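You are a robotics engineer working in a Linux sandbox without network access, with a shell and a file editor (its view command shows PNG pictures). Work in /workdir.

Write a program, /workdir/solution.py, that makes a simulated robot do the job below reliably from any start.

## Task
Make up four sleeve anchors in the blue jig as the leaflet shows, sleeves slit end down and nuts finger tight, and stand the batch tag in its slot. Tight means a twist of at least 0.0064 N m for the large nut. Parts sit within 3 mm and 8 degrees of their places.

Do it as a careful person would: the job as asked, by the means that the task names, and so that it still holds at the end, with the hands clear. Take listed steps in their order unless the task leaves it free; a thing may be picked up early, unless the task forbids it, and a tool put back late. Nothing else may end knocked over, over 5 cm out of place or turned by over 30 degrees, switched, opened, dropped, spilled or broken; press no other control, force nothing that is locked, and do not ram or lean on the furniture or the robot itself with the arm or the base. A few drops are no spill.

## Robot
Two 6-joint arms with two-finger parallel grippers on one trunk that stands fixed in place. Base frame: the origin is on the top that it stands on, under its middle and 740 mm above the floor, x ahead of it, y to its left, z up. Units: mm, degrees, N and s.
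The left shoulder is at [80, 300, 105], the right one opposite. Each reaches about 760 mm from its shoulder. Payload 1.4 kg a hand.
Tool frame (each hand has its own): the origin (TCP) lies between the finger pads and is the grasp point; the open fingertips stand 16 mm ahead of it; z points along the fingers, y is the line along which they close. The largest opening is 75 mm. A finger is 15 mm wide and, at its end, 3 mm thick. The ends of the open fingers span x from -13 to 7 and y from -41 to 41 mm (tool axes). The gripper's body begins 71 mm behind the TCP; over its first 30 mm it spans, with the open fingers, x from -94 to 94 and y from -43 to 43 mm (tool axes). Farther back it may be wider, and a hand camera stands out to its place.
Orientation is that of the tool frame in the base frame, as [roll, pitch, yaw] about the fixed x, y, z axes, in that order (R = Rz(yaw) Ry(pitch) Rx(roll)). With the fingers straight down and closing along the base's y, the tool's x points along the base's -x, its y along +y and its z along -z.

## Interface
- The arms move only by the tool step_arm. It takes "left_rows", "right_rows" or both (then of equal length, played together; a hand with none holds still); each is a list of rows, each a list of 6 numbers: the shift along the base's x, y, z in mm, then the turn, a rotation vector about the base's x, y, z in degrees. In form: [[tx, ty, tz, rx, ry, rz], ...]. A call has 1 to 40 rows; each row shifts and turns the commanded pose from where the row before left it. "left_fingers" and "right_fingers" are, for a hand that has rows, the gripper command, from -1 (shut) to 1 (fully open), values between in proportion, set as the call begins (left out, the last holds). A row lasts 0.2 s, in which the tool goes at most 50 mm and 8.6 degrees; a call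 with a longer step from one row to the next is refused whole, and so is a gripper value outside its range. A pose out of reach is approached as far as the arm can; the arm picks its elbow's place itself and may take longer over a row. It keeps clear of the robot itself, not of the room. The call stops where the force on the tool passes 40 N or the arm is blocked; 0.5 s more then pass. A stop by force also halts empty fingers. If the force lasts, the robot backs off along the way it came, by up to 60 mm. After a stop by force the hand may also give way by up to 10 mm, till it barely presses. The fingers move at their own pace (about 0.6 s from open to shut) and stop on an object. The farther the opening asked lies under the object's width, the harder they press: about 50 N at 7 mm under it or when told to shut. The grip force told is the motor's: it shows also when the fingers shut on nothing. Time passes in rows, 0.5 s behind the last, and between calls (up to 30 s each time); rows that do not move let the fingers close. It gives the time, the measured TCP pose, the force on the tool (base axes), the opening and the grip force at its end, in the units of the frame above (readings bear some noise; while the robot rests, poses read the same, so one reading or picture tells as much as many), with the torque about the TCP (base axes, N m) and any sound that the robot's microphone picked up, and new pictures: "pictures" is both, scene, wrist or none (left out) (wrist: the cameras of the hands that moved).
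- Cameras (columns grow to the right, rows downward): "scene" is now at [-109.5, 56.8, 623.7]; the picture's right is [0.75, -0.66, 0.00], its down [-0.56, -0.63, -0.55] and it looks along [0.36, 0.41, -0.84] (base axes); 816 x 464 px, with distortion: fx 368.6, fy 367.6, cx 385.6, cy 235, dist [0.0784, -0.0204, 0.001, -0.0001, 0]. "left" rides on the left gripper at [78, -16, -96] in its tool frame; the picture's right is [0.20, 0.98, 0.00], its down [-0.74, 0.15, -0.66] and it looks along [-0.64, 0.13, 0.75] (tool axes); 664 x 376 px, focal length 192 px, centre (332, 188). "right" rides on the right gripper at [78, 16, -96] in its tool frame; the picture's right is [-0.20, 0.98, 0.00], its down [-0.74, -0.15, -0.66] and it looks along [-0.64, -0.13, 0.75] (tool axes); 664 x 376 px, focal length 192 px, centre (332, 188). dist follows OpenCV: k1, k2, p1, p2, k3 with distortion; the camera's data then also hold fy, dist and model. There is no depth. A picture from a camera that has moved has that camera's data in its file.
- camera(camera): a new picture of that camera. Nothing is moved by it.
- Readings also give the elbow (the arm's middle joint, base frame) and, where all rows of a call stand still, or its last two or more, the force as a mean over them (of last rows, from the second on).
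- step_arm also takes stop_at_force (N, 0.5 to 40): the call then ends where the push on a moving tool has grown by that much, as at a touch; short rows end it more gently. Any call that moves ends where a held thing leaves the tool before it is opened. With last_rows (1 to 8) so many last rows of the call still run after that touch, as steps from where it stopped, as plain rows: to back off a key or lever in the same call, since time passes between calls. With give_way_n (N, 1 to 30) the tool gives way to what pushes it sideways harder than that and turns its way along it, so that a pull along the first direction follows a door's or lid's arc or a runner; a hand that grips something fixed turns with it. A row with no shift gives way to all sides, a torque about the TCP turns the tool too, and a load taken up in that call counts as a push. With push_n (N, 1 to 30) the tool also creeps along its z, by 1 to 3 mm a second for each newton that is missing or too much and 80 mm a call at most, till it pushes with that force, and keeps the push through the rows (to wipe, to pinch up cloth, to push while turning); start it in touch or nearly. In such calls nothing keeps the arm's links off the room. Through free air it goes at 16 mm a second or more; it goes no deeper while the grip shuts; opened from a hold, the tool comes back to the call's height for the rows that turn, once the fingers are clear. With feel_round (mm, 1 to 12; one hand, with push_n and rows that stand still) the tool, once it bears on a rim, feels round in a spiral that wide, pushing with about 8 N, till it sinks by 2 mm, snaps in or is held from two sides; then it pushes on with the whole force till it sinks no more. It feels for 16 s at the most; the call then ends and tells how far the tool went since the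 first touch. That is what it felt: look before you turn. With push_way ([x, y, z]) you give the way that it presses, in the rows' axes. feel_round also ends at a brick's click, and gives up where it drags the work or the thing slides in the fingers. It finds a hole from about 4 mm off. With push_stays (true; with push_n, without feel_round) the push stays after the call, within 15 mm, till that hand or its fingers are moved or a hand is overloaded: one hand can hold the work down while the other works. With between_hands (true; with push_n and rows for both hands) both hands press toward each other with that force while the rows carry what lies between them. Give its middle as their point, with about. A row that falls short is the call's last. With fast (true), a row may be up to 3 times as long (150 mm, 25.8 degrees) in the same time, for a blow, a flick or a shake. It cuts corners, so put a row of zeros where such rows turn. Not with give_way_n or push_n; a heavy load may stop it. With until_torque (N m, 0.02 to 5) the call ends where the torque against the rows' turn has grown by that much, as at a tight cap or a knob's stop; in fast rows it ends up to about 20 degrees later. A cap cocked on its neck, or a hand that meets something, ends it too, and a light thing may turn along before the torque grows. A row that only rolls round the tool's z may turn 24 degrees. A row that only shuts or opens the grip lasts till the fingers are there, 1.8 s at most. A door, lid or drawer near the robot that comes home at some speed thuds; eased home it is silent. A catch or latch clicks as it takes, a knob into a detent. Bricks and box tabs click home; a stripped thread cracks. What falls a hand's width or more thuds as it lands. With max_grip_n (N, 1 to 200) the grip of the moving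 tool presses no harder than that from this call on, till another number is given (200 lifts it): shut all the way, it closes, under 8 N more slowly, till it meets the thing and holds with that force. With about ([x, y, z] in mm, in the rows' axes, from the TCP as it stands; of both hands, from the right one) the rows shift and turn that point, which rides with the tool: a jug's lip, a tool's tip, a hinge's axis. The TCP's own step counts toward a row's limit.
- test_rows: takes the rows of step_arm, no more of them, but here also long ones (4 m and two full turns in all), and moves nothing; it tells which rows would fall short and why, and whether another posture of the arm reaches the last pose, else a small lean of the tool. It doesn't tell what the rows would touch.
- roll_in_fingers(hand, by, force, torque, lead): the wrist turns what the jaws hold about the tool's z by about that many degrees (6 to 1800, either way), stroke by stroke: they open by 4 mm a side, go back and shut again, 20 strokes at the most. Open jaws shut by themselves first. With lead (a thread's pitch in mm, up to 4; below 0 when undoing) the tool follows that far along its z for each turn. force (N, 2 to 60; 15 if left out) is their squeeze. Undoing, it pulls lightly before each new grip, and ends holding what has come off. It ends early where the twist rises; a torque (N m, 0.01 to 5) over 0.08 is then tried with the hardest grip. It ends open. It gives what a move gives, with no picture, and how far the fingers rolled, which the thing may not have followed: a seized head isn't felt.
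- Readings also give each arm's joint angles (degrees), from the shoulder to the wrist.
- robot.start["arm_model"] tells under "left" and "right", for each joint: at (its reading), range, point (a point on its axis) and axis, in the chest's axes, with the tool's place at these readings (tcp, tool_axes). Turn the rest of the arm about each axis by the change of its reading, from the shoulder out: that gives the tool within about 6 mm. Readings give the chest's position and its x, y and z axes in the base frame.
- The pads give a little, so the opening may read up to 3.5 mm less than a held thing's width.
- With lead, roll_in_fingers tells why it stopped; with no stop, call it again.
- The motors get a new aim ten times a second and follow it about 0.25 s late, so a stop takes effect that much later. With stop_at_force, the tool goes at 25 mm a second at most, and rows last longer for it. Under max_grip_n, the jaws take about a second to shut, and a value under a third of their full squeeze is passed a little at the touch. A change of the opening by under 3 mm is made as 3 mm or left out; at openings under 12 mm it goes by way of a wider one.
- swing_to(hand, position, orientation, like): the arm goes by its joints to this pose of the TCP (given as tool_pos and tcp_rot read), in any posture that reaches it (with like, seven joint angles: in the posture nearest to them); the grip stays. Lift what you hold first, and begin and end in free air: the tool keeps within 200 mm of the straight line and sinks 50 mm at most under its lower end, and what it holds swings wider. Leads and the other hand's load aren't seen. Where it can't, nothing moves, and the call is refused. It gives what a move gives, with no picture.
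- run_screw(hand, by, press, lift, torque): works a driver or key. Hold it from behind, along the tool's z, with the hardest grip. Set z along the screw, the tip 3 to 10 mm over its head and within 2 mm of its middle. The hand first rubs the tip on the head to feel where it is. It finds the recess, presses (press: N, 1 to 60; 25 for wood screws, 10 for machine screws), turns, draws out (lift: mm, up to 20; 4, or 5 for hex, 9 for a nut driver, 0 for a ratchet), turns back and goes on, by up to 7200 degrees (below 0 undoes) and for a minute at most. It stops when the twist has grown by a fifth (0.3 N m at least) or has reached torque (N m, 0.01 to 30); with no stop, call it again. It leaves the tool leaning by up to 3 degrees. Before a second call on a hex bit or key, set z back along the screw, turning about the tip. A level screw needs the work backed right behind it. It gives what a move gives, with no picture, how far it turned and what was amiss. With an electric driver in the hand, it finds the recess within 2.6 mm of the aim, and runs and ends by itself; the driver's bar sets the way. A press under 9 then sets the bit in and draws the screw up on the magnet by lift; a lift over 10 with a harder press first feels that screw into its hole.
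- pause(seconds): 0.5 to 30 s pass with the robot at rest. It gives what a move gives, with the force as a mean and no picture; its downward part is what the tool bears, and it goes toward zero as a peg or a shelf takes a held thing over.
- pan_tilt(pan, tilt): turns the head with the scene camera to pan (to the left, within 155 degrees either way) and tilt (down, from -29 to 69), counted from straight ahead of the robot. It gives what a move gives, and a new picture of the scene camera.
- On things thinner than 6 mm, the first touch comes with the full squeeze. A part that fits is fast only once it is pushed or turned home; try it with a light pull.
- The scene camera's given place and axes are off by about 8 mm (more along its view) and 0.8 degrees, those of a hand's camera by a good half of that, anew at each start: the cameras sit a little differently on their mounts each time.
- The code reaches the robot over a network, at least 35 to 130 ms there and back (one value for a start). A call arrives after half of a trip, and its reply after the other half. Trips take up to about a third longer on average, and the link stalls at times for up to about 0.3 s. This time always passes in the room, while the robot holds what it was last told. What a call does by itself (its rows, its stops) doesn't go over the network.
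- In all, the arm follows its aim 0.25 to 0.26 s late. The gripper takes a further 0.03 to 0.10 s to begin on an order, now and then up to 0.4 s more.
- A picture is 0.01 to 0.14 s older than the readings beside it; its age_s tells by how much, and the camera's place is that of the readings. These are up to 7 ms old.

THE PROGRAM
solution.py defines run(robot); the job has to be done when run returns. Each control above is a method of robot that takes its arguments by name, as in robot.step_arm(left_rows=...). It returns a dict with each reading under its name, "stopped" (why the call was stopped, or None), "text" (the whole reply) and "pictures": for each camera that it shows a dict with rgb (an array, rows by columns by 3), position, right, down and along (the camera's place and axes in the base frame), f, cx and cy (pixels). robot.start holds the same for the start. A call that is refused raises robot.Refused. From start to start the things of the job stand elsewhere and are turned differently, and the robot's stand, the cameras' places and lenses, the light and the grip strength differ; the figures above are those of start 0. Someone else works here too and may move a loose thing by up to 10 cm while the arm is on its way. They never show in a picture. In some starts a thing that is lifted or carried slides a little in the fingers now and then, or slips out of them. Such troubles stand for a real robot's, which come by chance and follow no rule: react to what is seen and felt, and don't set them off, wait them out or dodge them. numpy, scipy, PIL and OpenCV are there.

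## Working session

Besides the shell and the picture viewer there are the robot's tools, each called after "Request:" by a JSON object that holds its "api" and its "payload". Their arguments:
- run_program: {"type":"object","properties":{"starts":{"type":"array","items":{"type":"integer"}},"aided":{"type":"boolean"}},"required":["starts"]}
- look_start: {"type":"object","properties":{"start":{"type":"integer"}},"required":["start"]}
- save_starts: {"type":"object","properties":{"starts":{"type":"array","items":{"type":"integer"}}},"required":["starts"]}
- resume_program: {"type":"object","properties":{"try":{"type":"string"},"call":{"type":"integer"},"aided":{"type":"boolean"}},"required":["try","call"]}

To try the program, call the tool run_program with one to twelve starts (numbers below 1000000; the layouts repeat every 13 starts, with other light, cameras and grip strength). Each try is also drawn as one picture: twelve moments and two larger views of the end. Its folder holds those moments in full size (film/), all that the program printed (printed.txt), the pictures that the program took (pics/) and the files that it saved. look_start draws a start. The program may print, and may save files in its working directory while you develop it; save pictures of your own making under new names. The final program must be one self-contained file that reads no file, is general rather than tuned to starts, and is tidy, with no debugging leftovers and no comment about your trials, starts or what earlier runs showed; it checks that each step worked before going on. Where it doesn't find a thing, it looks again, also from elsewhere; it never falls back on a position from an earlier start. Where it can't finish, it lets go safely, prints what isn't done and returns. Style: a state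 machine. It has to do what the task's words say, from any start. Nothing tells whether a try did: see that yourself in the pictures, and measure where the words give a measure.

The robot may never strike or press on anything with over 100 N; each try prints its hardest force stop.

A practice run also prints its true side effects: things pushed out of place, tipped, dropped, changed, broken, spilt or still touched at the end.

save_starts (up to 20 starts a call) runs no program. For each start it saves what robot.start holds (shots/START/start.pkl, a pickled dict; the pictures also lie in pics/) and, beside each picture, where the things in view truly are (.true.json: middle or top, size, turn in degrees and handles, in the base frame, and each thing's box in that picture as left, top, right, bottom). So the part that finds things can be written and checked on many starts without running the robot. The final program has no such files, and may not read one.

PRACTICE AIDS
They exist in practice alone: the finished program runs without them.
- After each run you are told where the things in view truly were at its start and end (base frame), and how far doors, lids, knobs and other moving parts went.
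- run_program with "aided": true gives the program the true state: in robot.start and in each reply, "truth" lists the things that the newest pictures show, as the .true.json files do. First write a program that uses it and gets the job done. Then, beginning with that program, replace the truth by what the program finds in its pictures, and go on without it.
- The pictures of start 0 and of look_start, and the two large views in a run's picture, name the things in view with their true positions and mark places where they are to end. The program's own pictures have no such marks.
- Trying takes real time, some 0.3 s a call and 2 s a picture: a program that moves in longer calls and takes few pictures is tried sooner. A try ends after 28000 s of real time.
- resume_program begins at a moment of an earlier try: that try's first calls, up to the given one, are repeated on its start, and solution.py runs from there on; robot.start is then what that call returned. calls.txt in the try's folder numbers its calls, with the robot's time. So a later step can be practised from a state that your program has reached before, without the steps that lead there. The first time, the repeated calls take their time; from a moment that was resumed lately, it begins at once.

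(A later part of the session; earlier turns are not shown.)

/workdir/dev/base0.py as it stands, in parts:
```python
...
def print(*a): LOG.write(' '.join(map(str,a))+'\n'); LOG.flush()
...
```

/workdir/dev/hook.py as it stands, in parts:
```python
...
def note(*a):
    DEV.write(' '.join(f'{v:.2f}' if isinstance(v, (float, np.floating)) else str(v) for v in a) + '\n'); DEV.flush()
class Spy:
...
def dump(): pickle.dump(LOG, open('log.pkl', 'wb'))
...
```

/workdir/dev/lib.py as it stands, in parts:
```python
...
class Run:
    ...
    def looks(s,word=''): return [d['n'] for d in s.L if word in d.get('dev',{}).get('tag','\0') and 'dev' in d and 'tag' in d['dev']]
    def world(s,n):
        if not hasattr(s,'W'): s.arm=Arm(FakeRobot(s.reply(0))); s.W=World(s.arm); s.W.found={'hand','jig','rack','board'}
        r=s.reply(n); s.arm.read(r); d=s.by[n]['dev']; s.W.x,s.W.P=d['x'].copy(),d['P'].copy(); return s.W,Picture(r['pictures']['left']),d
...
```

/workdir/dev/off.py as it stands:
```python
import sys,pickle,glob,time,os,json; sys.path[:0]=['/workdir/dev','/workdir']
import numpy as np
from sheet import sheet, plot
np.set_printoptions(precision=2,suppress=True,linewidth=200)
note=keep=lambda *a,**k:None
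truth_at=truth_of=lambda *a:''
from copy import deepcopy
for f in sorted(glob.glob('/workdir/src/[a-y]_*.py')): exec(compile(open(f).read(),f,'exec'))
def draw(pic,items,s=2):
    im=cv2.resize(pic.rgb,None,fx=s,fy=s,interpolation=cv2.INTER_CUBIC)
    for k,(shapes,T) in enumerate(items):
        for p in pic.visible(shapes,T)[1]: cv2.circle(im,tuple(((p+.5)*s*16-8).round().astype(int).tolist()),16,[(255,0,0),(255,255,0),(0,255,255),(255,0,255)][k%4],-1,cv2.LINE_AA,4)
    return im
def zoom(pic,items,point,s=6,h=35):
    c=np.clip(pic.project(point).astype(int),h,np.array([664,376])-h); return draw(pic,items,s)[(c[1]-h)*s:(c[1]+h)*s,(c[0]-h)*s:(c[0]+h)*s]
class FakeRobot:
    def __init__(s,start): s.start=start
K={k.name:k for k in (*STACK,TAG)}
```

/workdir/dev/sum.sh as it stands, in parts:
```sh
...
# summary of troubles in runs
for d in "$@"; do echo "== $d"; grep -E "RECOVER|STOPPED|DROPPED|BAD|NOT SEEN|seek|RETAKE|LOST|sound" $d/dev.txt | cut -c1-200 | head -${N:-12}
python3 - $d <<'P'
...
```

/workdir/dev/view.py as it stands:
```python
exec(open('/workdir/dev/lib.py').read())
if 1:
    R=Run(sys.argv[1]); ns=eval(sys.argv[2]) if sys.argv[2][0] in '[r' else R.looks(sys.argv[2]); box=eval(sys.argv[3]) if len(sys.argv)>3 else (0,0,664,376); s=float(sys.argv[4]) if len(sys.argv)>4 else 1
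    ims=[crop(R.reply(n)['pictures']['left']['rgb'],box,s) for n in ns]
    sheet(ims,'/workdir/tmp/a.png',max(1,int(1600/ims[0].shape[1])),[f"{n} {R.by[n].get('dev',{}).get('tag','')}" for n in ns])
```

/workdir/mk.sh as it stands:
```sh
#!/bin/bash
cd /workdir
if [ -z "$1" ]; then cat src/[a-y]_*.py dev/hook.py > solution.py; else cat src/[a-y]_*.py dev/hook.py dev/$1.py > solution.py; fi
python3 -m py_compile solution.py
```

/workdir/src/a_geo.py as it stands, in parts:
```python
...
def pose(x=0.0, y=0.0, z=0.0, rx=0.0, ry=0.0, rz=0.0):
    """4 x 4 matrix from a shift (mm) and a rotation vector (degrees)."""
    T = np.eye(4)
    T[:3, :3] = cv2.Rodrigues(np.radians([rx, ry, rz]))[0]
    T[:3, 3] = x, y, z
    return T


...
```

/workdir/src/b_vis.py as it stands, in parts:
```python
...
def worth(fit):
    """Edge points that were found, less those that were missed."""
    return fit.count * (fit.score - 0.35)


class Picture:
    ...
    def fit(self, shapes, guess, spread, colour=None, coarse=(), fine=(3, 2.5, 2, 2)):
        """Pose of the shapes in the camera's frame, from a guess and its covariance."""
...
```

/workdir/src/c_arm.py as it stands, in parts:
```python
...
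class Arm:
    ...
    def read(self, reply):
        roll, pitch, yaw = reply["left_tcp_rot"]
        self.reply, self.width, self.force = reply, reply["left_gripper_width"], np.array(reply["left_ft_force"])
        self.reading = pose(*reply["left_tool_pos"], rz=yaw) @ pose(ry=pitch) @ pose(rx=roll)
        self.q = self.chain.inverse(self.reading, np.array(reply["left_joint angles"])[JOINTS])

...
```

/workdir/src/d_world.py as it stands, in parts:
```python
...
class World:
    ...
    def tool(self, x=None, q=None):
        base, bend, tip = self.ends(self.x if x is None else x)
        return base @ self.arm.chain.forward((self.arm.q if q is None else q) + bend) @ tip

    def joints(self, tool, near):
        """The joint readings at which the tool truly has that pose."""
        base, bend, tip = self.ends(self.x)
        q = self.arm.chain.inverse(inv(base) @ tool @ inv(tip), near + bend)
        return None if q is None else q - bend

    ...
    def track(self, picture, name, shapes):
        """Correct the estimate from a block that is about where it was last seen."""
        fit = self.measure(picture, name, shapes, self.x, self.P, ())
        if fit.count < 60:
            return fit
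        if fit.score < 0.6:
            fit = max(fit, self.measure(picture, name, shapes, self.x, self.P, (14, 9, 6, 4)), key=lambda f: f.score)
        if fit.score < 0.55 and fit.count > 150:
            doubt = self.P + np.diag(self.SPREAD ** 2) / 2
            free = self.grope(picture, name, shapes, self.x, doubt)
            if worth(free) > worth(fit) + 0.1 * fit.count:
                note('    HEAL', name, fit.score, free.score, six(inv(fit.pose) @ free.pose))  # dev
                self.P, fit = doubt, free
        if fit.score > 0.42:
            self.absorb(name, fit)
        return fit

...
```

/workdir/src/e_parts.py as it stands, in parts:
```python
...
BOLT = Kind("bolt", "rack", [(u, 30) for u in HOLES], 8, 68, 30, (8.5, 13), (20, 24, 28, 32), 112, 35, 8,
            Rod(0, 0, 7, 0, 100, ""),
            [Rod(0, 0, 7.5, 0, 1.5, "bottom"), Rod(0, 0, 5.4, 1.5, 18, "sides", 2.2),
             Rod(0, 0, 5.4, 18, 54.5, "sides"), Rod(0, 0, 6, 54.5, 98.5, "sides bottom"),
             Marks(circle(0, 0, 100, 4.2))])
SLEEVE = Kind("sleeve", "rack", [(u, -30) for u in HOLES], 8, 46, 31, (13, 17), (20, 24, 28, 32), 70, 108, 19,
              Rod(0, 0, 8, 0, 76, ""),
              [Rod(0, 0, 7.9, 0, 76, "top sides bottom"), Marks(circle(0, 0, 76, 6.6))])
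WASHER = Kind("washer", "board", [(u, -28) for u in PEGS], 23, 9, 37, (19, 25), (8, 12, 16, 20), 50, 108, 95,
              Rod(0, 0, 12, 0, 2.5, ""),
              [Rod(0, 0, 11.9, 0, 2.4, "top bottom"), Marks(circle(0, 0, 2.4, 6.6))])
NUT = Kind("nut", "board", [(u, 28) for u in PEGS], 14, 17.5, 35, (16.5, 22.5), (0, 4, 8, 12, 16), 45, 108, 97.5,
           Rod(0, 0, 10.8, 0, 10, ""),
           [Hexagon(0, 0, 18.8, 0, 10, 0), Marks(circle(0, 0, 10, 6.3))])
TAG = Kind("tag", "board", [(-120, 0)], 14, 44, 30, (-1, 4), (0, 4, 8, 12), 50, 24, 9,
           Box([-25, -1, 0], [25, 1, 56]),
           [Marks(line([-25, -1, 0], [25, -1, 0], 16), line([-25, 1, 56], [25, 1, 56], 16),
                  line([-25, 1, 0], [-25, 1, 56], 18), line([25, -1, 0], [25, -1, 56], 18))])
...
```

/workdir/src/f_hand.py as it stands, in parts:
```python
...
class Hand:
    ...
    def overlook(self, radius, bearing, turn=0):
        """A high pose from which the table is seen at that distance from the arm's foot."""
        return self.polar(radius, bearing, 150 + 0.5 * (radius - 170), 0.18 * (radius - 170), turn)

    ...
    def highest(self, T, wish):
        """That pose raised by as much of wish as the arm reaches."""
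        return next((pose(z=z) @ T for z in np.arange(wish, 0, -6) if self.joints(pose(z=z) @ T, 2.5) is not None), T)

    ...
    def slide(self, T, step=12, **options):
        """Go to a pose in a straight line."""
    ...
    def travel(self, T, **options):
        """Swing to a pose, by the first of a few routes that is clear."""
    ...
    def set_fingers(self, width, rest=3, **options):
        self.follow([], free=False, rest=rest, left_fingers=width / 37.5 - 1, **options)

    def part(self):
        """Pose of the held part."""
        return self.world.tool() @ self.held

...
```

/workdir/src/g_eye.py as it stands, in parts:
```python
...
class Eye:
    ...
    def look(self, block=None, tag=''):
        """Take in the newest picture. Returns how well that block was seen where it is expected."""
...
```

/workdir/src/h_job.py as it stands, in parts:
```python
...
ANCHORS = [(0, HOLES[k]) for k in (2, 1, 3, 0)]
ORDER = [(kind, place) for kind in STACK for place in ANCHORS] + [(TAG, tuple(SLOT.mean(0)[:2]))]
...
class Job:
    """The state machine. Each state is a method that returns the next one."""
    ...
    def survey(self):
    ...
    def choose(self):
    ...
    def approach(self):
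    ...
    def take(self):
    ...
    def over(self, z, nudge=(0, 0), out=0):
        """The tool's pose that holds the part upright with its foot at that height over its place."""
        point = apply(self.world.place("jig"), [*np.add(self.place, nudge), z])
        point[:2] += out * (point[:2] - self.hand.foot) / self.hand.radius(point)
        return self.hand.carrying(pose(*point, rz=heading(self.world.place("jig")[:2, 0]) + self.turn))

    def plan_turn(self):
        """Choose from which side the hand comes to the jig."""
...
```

```bash
cd /workdir; sed -i 's/RECOVER|STOPPED/HEAL|RECOVER|STOPPED/; s/|seek|/|/' dev/sum.sh; N=8 dev/sum.sh runs/021_start{16,17,19,21,22,23,24,25} 2>&1 | cut -c1-330 | grep -v "twist \[\]"
```

```text
== runs/021_start16
   slide tag     gauge 0.76/38 16 [-0.05 -0.01  0.4  -0.    0.16  0.  ] other 0.83/35 17 [ -0.08  -0.01 -17.98   0.01   0.14   0.  ] ('TRUTH', [-10.3, -3.8, 0.5], 1)
   slide tag     gauge 0.64/31 9 [-0.03 -0.01  0.45 -0.02  0.06 -0.  ] other 0.66/29 9 [ -0.03  -0.17 -16.19  -0.11   0.02  -0.  ] ('TRUTH', [-9.7, -3.2, 0.3], 1)
   gauge min {'bolt': 0.56, 'sleeve': 0.69, 'washer': 0.63, 'nut': 0.45, 'tag': 0.52} jig [45, 46, 50] holder [52, 54, 57]
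   inspect {'bolt': ['0.66:2.4', '0.72:2.2', '0.82:2.5', '0.79:1.1'], 'sleeve': ['0.59:2.5', '0.51:1.0', '0.58:2.5', '0.63:2.5'], 'washer': ['0.78:1.0', '0.75:1.0', '0.77:0.9', '0.62:2.4'], 'nut': ['0.55:12.9', '0.51:11.5', '0.49:10.2', '0.58:12.9'], 'tag': ["0.88:-1.9  0.13  -0.35  -1.94  -0.5    1.04 -89.98 ('TRUTH', [206.0, 4
   seat {'bolt': [-0.5, -0.3, 0.9, 0.4], 'sleeve': [0.6, 0.2, 0.1, -0.3], 'washer': [0.1, 0.7, 0.1, -0.2], 'tag': [-1.3]}
== runs/021_start17
    HEAL jig 0.19 0.91 [-17.33   0.71  -0.6   -0.6    1.6   -0.05]
    HEAL jig 0.50 0.64 [-0.48  0.22  0.9   0.03  1.11 -0.07]
   gauge min {'bolt': 0.71, 'sleeve': 0.78, 'washer': 0.55, 'nut': 0.49, 'tag': 0.7} jig [43, 48, 50] holder [55, 57, 58]
   inspect {'bolt': ['0.85:2.5', '0.82:2.4', '0.81:2.5', '0.71:2.4'], 'sleeve': ['0.74:2.6', '0.72:2.5', '0.71:2.6', '0.66:-0.3'], 'washer': ['0.71:1.1', '0.63:2.5', '0.80:1.1', '0.67:0.9'], 'nut': ['0.63:11.5', '0.60:10.1', '0.56:11.5', '0.60:10.0']}
   seat {'bolt': [1.4, 0.9, 0.3, 0.8], 'sleeve': [1.0, 1.4, 0.6, 0.1], 'washer': [0.1, 1.1, 0.6, 0.2]}
== runs/021_start19
    HEAL rack 0.38 0.52 [ 1.7  -0.75 -0.56 -0.05  0.22 -0.1 ]
   gauge min {'bolt': 0.73, 'sleeve': 0.69, 'washer': 0.66, 'nut': 0.53, 'tag': 0.56} jig [44, 46, 50] holder [52, 52, 55]
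   inspect {'bolt': ['0.82:2.5', '0.79:2.4', '0.61:2.5', '0.85:2.4'], 'sleeve': ['0.69:2.5', '0.70:1.1', '0.56:2.5', '0.73:1.0'], 'washer': ['0.64:1.0', '0.71:1.0', '0.79:2.4', '0.65:1.0'], 'nut': ['0.59:11.5', '0.51:10.0', '0.60:11.4', '0.53:7.0'], 'tag': ["0.87:-0.6 -0.02  -0.13  -0.59   0.32  -0.01 -90.07 ('TRUTH', [205.0, 36
   seat {'bolt': [0.9, 1.1, 1.1, 0.9], 'sleeve': [0.5, 0.4, 0.5, 0.2], 'washer': [0.7, -0.0, 0.4, 0.8], 'tag': [0.5]}
== runs/021_start21
   slide tag     gauge 0.61/39 10 [-0.19 -0.01  0.46 -0.03  0.21 -0.  ] other 0.72/37 14 [-0.18 -0.09 -6.09 -0.11  0.1  -0.  ] ('TRUTH', [10.8, -2.3, -0.5], 1)
   slide tag     gauge 0.55/32 6 [-0.05 -0.09 -6.15 -0.1  -0.02 -0.  ] other 0.73/33 12 [-0.08  0.1   0.23  0.05  0.13 -0.  ] ('TRUTH', [10.8, -1.3, 6.1], 0)
   gauge min {'bolt': 0.74, 'sleeve': 0.73, 'washer': 0.57, 'nut': 0.58, 'tag': 0.71} jig [49, 51, 52] holder [55, 59, 61]
   inspect {'bolt': ['0.85:1.2', '0.87:2.5', '0.61:2.2', '0.87:2.3'], 'sleeve': ['0.73:1.0', '0.78:1.2', '0.62:2.4', '0.74:1.1'], 'washer': ['0.67:1.0', '0.59:1.0', '0.72:1.1', '0.72:1.0'], 'nut': ['0.58:11.6', '0.56:10.2', '0.59:11.5', '0.59:11.4'], 'tag': ["0.86:-0.5 -0.03  -0.07  -0.46  -0.     0.07 -90.01 ('TRUTH', [206.0, 3
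   seat {'bolt': [1.1, 1.1, 0.6, 0.2], 'sleeve': [1.1, 0.4, 1.3, 0.3], 'washer': [0.6, -0.0, 0.3, 0.5], 'tag': [-0.2]}
== runs/021_start22
   slide sleeve     gauge 0.41/47 3 [ 0.16 -0.03  0.02 -0.02 -0.14  0.  ] other 0.56/59 12 [  0.22   0.   -16.27  -0.01  -0.14  -0.  ] ('TRUTH', [5.8, 3.8, -18.8], 0)
   slide sleeve     gauge 0.61/59 15 [  0.58  -0.03 -16.04  -0.01  -0.46   0.  ] other 0.73/59 22 [  1.28  -0.   -15.63   0.02  -1.21   0.  ] ('TRUTH', [4.2, 8.4, -2.2], 1)
   slide sleeve     gauge 0.70/59 20 [  1.51   0.06 -15.49   0.06  -1.52   0.  ] other 0.64/57 17 [ -0.63  -0.03 -11.99  -0.02   0.77  -0.  ] ('TRUTH', [4.2, 7.2, -2.7], 1)
   slide sleeve     gauge 0.57/59 13 [  0.49  -0.01 -15.84  -0.01  -0.49  -0.  ] other 0.62/60 16 [  0.29   0.01 -17.27   0.02  -0.06  -0.  ] ('TRUTH', [3.8, 7.2, -3.1], 1)
   gauge min {'bolt': 0.68, 'sleeve': 0.56, 'washer': 0.62, 'nut': 0.52, 'tag': 0.62} jig [44, 46, 46] holder [55, 57, 57]
   inspect {'bolt': ['0.66:2.4', '0.79:1.2', '0.85:2.4', '0.82:1.1'], 'sleeve': ['0.62:-0.3', '0.65:2.5', '0.76:2.4', '0.81:1.2'], 'washer': ['0.71:2.4', '0.71:2.4', '0.72:0.9', '0.56:1.0'], 'nut': ['0.63:11.4', '0.64:10.1', '0.60:10.2', '0.50:6.9'], 'tag': ["0.84:-0.6 -0.16  -0.39  -0.6    1.08  -0.4  -89.87 ('TRUTH', [204.0, 4
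   seat {'bolt': [0.8, 0.9, 0.9, 0.8], 'sleeve': [1.1, 2.2, 0.4, 0.1], 'washer': [0.4, 0.8, 0.8, -0.1], 'tag': [-1.3]}
== runs/021_start23
RECOVER washer (0, -84) t 569.00
RECOVER washer (0, -84) t 581.70
   slide bolt     gauge 0.75/55 22 [-0.61  0.07 -0.33  0.04  0.43 -0.  ] other 0.71/65 24 [-0.89  0.   -6.18 -0.    0.65  0.  ] ('TRUTH', [-6.3, 2.0, -1.3], 1)
   slide tag     gauge 0.50/38 6 [ 0.05 -0.17 -0.36 -0.07  0.01  0.  ] other 0.76/34 14 [ 0.16 -0.02 -9.93 -0.01 -0.1   0.  ] ('TRUTH', [-7.6, 0.6, -0.1], 0)
   slide tag     gauge 0.65/37 11 [ 0.25  0.1  -9.84  0.11 -0.21  0.  ] other 0.74/38 15 [ 0.02 -0.09 -1.96 -0.06  0.07  0.  ] ('TRUTH', [-7.5, 0.8, 10.2], 0)
   gauge min {'bolt': 0.64, 'sleeve': 0.77, 'washer': 0.56, 'nut': 0.58, 'tag': 0.58} jig [42, 44, 45] holder [50, 51, 53]
   inspect {'bolt': ['0.72:2.2', '0.69:1.1', '0.83:2.3', '0.84:1.1'], 'sleeve': ['0.72:2.4', '0.67:-0.6', '0.65:0.9', '0.73:2.5'], 'washer': ['0.68:1.1', '0.67:2.4', '0.71:1.0', '0.60:0.9'], 'nut': ['0.64:11.6', '0.56:10.2', '0.61:10.1', '0.52:10.1'], 'tag': ["0.90:-0.5 -0.06  -0.26  -0.5    0.16  -0.22 -89.96 ('TRUTH', [205.0, 
   seat {'bolt': [1.1, 1.0, 0.6, 1.6], 'sleeve': [1.4, 1.1, 1.2, 0.8], 'washer': [0.8, 1.5, 0.5, -0.6], 'tag': [-3.1]}
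== runs/021_start24
RECOVER washer (0, 28) t 459.20
    BAD WIDTH 0.00
RECOVER nut (0, 84) t 713.40
    BAD WIDTH 0.00
RECOVER nut (0, 84) t 732.20
    BAD WIDTH 0.00
RECOVER nut (0, 84) t 751.40
    BAD WIDTH 0.00
   gauge min {'bolt': 0.71, 'sleeve': 0.76, 'washer': 0.82, 'nut': 0.61} jig [50, 56, 59] holder [58, 64, 66]
   inspect {'bolt': ['0.74:2.3', '0.80:1.0', '0.88:2.4', '0.86:0.9'], 'sleeve': ['0.76:-0.3', '0.73:1.0', '0.76:2.4', '0.81:1.0'], 'washer': ['0.76:1.1', '0.82:1.0', '0.77:1.1', '0.67:2.4'], 'nut': ['0.66:11.5', '0.61:11.4']}
   seat {'bolt': [0.5, 0.7, 0.6, -0.3], 'sleeve': [0.8, 1.3, 0.6, 0.3], 'washer': [0.1, 0.8, 0.0, 1.2]}
== runs/021_start25
RECOVER washer (0, 28) t 485.00
    HEAL jig 0.48 0.59 [-0.93 -2.16  4.52 -0.84 -0.21 -0.31]
   gauge min {'bolt': 0.65, 'sleeve': 0.7, 'washer': 0.63, 'nut': 0.55, 'tag': 0.72} jig [43, 51, 51] holder [52, 57, 59]
   inspect {'bolt': ['0.82:2.4', '0.81:2.5', '0.72:2.3', '0.85:2.4'], 'sleeve': ['0.65:2.5', '0.70:2.4', '0.66:1.1', '0.70:1.0'], 'washer': ['0.73:1.0', '0.62:1.0', '0.81:1.0', '0.73:1.1'], 'nut': ['0.39:-2.0', '0.59:10.0', '0.65:10.1', '0.53:10.0'], 'tag': ["0.84:-0.7 -0.35  -0.27  -0.67   2.11  -1.68 -89.85 ('TRUTH', [204.0, 3
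   seat {'bolt': [1.1, 0.9, 1.1, 0.5], 'sleeve': [0.7, 1.8, 0.5, -0.0], 'washer': [-0.1, 0.5, 1.0, 2.1], 'tag': [-0.8]}
```

```bash
cd /workdir; awk '/APPROACH nut \(0, 84\)/{c++} c==1' runs/021_start24/dev.txt | cut -c1-200 | head -26; echo ...; awk '/^LIFT nut \(0, 28\)/{c++} c==1' runs/021_start25/dev.txt | cut -c1-200 | head -48; grep " turn .* room" runs/021_start17/dev.txt | tr '\n' ';' | tr -s ' '
```

```text
APPROACH nut (0, 84) t 692.10
    travel legs 1 gap 19.33
      . 460 [149.86 596.12 165.82] F [-0.6 -4.4 -3.2] w 35.30  
  [460] nut watch: h96 shift [ 0. -0.  0.]
    find board (np.float64(0.75), 239) None [167.71 647.87 342.44]
    grip lean 0 turn -9.25 r 397.97 gap 15.57
    travel legs 1 gap 21.34
      . 462 [117.32 693.    56.4 ] F [-0.3 -4.4 -1. ] w 35.30  
  [462] nut above: h96 board 91/89 shift [ 0.17  0.19 -0.47]
    nut yaw 39.99 0.65 [-61.9   28.27  14.19] 39
    grip lean 0 turn 0.67 r 397.66 gap 15.07
    travel legs 1 gap 20.89
      . 464 [113.94 692.43  55.5 ] F [ 0.  -2.6  0.6] w 35.30  
  [464] nut above: h96 board 90/82 shift [ 0.14  0.06 -0.44]
TAKE nut (0, 84) t 706.20
      . 465 [114.75 694.63  35.41] F [-1.4 -0.9  1.6] w 35.30  
      . 466 [115.42 693.97  31.84] F [0.1 0.4 1.2] w 35.30  
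      . 467 [115.42 693.87  31.84] F [-0.5  0.7  1.1] w 35.30  
  [467] nut around: h88 board 83/71 shift [-0.01 -0.06 -0.02]
      . 468 [114.34 694.22  31.46] F [-0.1  4.2  1.9] w 0.00  
    BAD WIDTH 0.00
      . 469 [114.04 694.13  31.66] F [0.7 0.3 0.3] w 35.00  
RECOVER nut (0, 84) t 713.40
      . 470 [115.79 691.75 102.84] F [-0.6 -5.8 -2. ] w 35.00  
RETRY nut (0, 84) t 716.10
CHOOSE nut (0, 84) t 716.10
...
LIFT nut (0, 28) t 649.60
      . 429 [153.97 516.75  60.93] F [-0.8 -0.1 -1.2] w 18.20  
      . 430 [154.68 518.49 141.91] F [ 0.2 -0.8 -1.6] w 18.20  
  [430] nut lifted: shift [0. 0. 0.]
    gauge 0.55/39 8 [ 0.23  0.02  0.26  0.01 -0.3  -0.17] other 0.55/39 8 [ 0.23  0.02  0.26  0.01 -0.3  -0.17] ('TRUTH', [-6.6, -0.5, -0.4], 1)
CARRY nut (0, 28) t 653.50
    turn 30.00 room 10 r 173.04
    travel legs 1 gap 43.08
      . 432 [272.12 221.9  150.73] F [3.  0.  0.9] w 18.20  
    HEAL jig 0.48 0.59 [-0.93 -2.16  4.52 -0.84 -0.21 -0.31]
  [432] nut near: jig 59/234 shift [ 1.48  0.5  -4.07]
    gauge 0.75/38 15 [ 0.13  0.06  0.44  0.01 -0.24 -0.03] other 0.75/38 15 [ 0.21  0.07  0.32  0.01 -0.31 -0.01] 
AIM nut (0, 28) t 658.50
      . 433 [223.27 238.29 141.19] F [ 0.5 -0.2  0.1] w 18.20  
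  [433] nut high: jig 56/311 shift [ 0.49 -0.49  1.05]
    gauge 0.72/39 14 [-0.14  0.08  0.23  0.02  0.03  0.11] other 0.73/39 15 [-0.02  0.1   0.04  0.03 -0.1   0.09] 
      . 434 [221.27 238.39 130.8 ] F [ 1.3 -1.5  0.5] w 18.20  
      . 435 [222.06 238.52 130.59] F [-2.3 -0.8 -0.9] w 18.20  
      . 436 [221.96 238.52 130.59] F [-1.1  0.5  0.2] w 18.20  
  [436] nut hover: jig 57/308 shift [0.13 0.26 0.2 ]
    gauge 0.67/40 13 [-0.22  0.09 -0.02  0.03  0.18  0.11] other 0.68/40 13 [-0.16  0.09 -0.12  0.03  0.11  0.09] 
INSERT nut (0, 28) t 664.30
      . 437 [223.79 238.04 130.13] F [2.  0.4 1.7] w 18.20  
      . 438 [223.48 238.55 129.91] F [1.3 0.4 1.4] w 18.20  
      . 439 [223.48 238.43 129.9 ] F [ 1.  -1.1  0.6] w 18.20  
      . 440 [221.58 239.33 129.36] F [ 2.1 -0.8  1.2] w 18.20  
      . 441 [222.47 238.98 128.69] F [-2.7  0.  -0.6] w 18.20  
    down 110 err [-0.31  0.33  1.  ]
      . 442 [222.15 238.67 126.19] F [0.3 0.6 1. ] w 18.20  
    down 108 err [-0.63  0.03  0.5 ]
      . 443 [221.63 238.88 123.77] F [1.  0.7 2. ] w 18.20  
    down 106 err [-1.19  0.26  0.07]
      . 444 [221.83 239.42 123.72] F [ 2.2 -0.7  5.7] w 18.20  
    down 103 err [-0.92  0.78  3.02]
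      . 445 [221.83 239.01 123.64] F [ 2.8 -0.4  8.8] w 18.20  
    down 100 err [-0.89  0.34  5.95]
START_THREAD nut (0, 28) t 672.40
      . 446 [223.38 241.47 124.8 ] F [0.8 1.  5.7] w 18.20  
      . 447 [224.35 242.36 124.84] F [0.  0.9 4. ] w 18.20  
      . 448 [222.89 242.74 122.46] F [0.1 0.6 0.4] w 35.30  
_SHORT nut (0, 28) t 677.50
      . 449 [221.   244.12 140.52] F [-1.9 -0.1 -1.8] w 35.30  
  [449] nut check: h88 jig 81/129 shift [-0.8  -0.93  0.5 ]
    inspect 0.39/76 [ 0.26  0.04 -2.01  0.    0.02  0.22] 
DONE nut (0, 28) t 678.90
CHOOSE nut (0, 28) t 678.90
APPROACH nut (0, -28) t 678.90
    travel legs 1 gap 18.62
 turn 42.00 room 10 r 144.17; turn 42.00 room 10 r 191.35; turn 30.00 room 5 r 106.87; turn 42.00 room 10 r 241.33; turn 42.00 room 10 r 143.56; turn 42.00 room 10 r 190.37; turn 30.00 room 0 r 106.10; turn 42.00 room 10 r 240.85; turn 0.00 room 10 r 144.06; turn 0.00 room 10 r 191.06; turn 42.00 room 10 r 106.92; turn 0.00 room 10 r 241.81; turn 30.00 room 10 r 144.42; turn 30.00 room 10 r 191.33; turn 30.00 room 10 r 107.29; turn 30.00 room 10 r 241.84;
```

```bash
cd /workdir; grep -n "nut watch\|nut above\|washer watch\|find board" runs/021_start24/dev.txt | head -30 | cut -c1-130; python3 - <<'P'
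exec(open('/workdir/dev/lib.py').read())
R=Run('021_start24'); last=None
for n in R.looks():
    t=[tuple(t['centre']) for t in R.by[n]['reply'].get('truth',[]) if t['name'] in('large nut','batch tag') and t['centre'][0]<135 and t['centre'][1]>600]
    if t and t!=last: print(n,R.by[n]['dev']['tag'],t); last=t
P
python3 dev/view.py 021_start24 "[460,462,464,467]" "(132,0,400,376)" 2
```

```text
23:    find board None (np.float64(0.78), 312) [166.12 649.91 342.24]
610:  [275] washer watch: h92 shift [ 0.    0.01 -0.01]
611:    find board (np.float64(0.78), 317) None [165.23 648.7  342.74]
705:  [318] washer watch: h92 shift [ 0.    0.01 -0.01]
706:    find board (np.float64(0.77), 299) None [166.72 648.48 342.65]
768:  [346] washer watch: h96 shift [ 0. -0. -0.]
769:    find board (np.float64(0.77), 279) None [167.15 648.05 342.63]
833:  [376] washer watch: h96 shift [ 0.  0. -0.]
834:    find board (np.float64(0.77), 259) None [166.47 648.94 342.6 ]
895:  [403] nut watch: h97 shift [ 0. -0.  0.]
896:    find board (np.float64(0.74), 239) None [166.97 648.59 342.6 ]
900:  [405] nut above: h97 board 90/108 shift [ 0.18  0.31 -0.83]
905:  [407] nut above: h97 board 68/110 shift [-0.05  0.16 -0.42]
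955:  [429] nut watch: h95 shift [ 0.  0. -0.]
956:    find board (np.float64(0.73), 239) None [165.77 648.49 342.71]
960:  [431] nut above: h96 board 78/129 shift [-0.22  0.26 -0.48]
965:  [433] nut above: h96 board 85/87 shift [-0.36  0.08 -0.34]
1020:  [460] nut watch: h96 shift [ 0. -0.  0.]
1021:    find board (np.float64(0.75), 239) None [167.71 647.87 342.44]
1025:  [462] nut above: h96 board 91/89 shift [ 0.17  0.19 -0.47]
1030:  [464] nut above: h96 board 90/82 shift [ 0.14  0.06 -0.44]
1046:  [471] nut watch: h97 shift [ 0. -0.  0.]
1047:    find board (np.float64(0.69), 231) None [166.13 648.33 342.52]
1051:  [473] nut above: h97 board 90/89 shift [ 0.24  0.07 -0.32]
1056:  [475] nut above: h97 board 67/82 shift [ 0.02  0.01 -0.08]
1072:  [482] nut watch: h97 shift [ 0. -0.  0.]
1073:    find board (np.float64(0.61), 239) (np.float64(0.75), 239) [172.31 645.79 342.34]
1077:  [484] nut above: h97 board 80/87 shift [ 0.29  0.   -0.29]
1082:  [486] nut above: h97 board 93/79 shift [ 0.21  0.08 -0.24]
1098:  [493] nut watch: h97 shift [ 0. -0.  0.]
2 seek [(57.0, 682.0, 42.0)]
439 nut lifted [(58.0, 682.0, 42.0)]
471 nut watch [(58.0, 681.0, 42.0)]
482 nut watch [(63.0, 679.0, 42.0)]
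506 nut watch [(62.0, 679.0, 42.0)]
518 nut watch [(65.0, 678.0, 42.0)]
```

View /workdir/tmp/a.png

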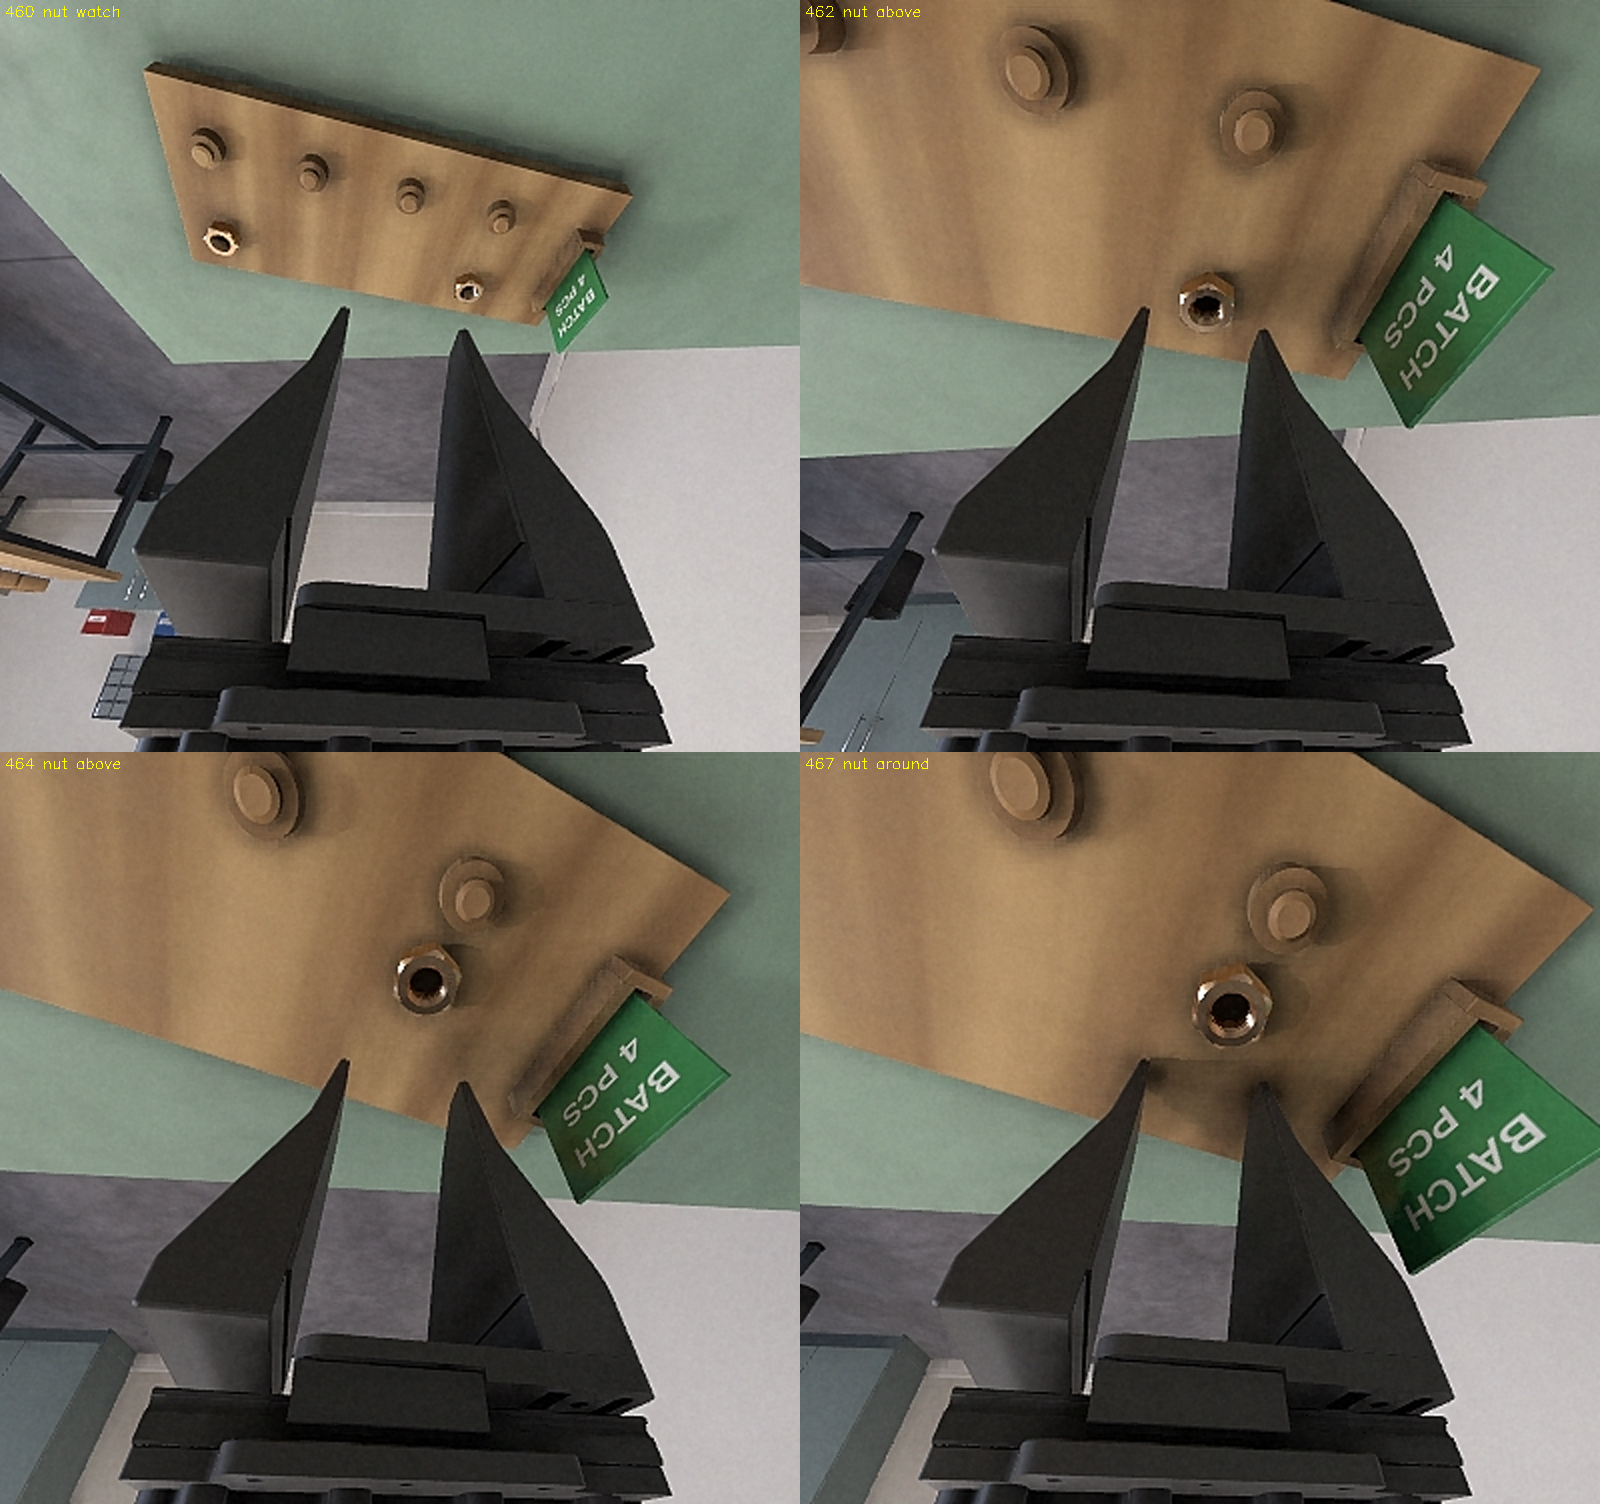

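```bash
cd /workdir; python3 - <<'P'
s=open('src/d_world.py').read()
s=s.replace("        if fit.score < 0.55 and fit.count > 150:","        if fit.score < 0.45 and fit.count > 150:")
s=s.replace("            if worth(free) > worth(fit) + 0.1 * fit.count:","            if worth(free) > max(worth(fit), 0) + 0.16 * fit.count:")
open('src/d_world.py','w').write(s)
P
cat > dev/x8.py <<'E'

def run(robot):
    robot=Spy(robot); J=Job(robot); hand=J.hand; rng=np.random.default_rng(int(abs(robot.start['left_tool_pos'][0]*1000+robot.start['left_tool_pos'][1]*10)))
    try:
        J.survey()
        for kind in (NUT,WASHER,TAG,NUT,WASHER,SLEEVE,BOLT,SLEEVE,BOLT):
            try:
                J.todo=[(kind,ANCHORS[rng.integers(4)] if kind is not TAG else ORDER[-1][1])]; J.choose()
                if J.approach()!=J.take or J.take()!=J.lift: note('SKIP'); continue
                start=J.world.tool(); mode=rng.choice(['lift','lift','way','jig'])
                hand.slide(pose(z=min(32, kind.lift - kind.foot)) @ start, step=6, free=False, rest=0)
                z=rng.uniform(55,125) if mode=='lift' else 128
                hand.slide(hand.highest(start,z-kind.foot),step=20)
                if mode!='lift':
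                    J.plan_turn(); a=J.world.tool(); b=hand.highest(J.over(kind.mouth+15,out=55*(mode=='way')),10)
                    q=hand.joints(b,0.5); s=rng.uniform(.3,.8) if mode=='way' else 1
                    hand.travel(J.world.tool(q=J.arm.q+(q-J.arm.q)*s))
                note('DROP',kind.name,mode,hand.part()[:3,3]); hand.kind=None; hand.set_fingers(kind.opening,rest=10)
                hand.slide(hand.highest(J.world.tool(),max(0,150-J.world.tool()[2,3])))
            except (Stopped,Dropped,GiveUp) as e:
                note('EXC',repr(e)); hand.kind=None; hand.set_fingers(35); hand.slide(hand.highest(J.world.tool(),max(0,150-J.world.tool()[2,3])))
        hand.set_fingers(0)
        for k,b in enumerate(range(-90,100,30)):
            for r in (180,260,330)[::1-2*(k%2)]:
                try: hand.travel(hand.overlook(r,b),look=True); J.eye.look(None,'grid')
                except Stopped: pass
    finally: dump()
E
./mk.sh x8
```

```text
(no output)
```

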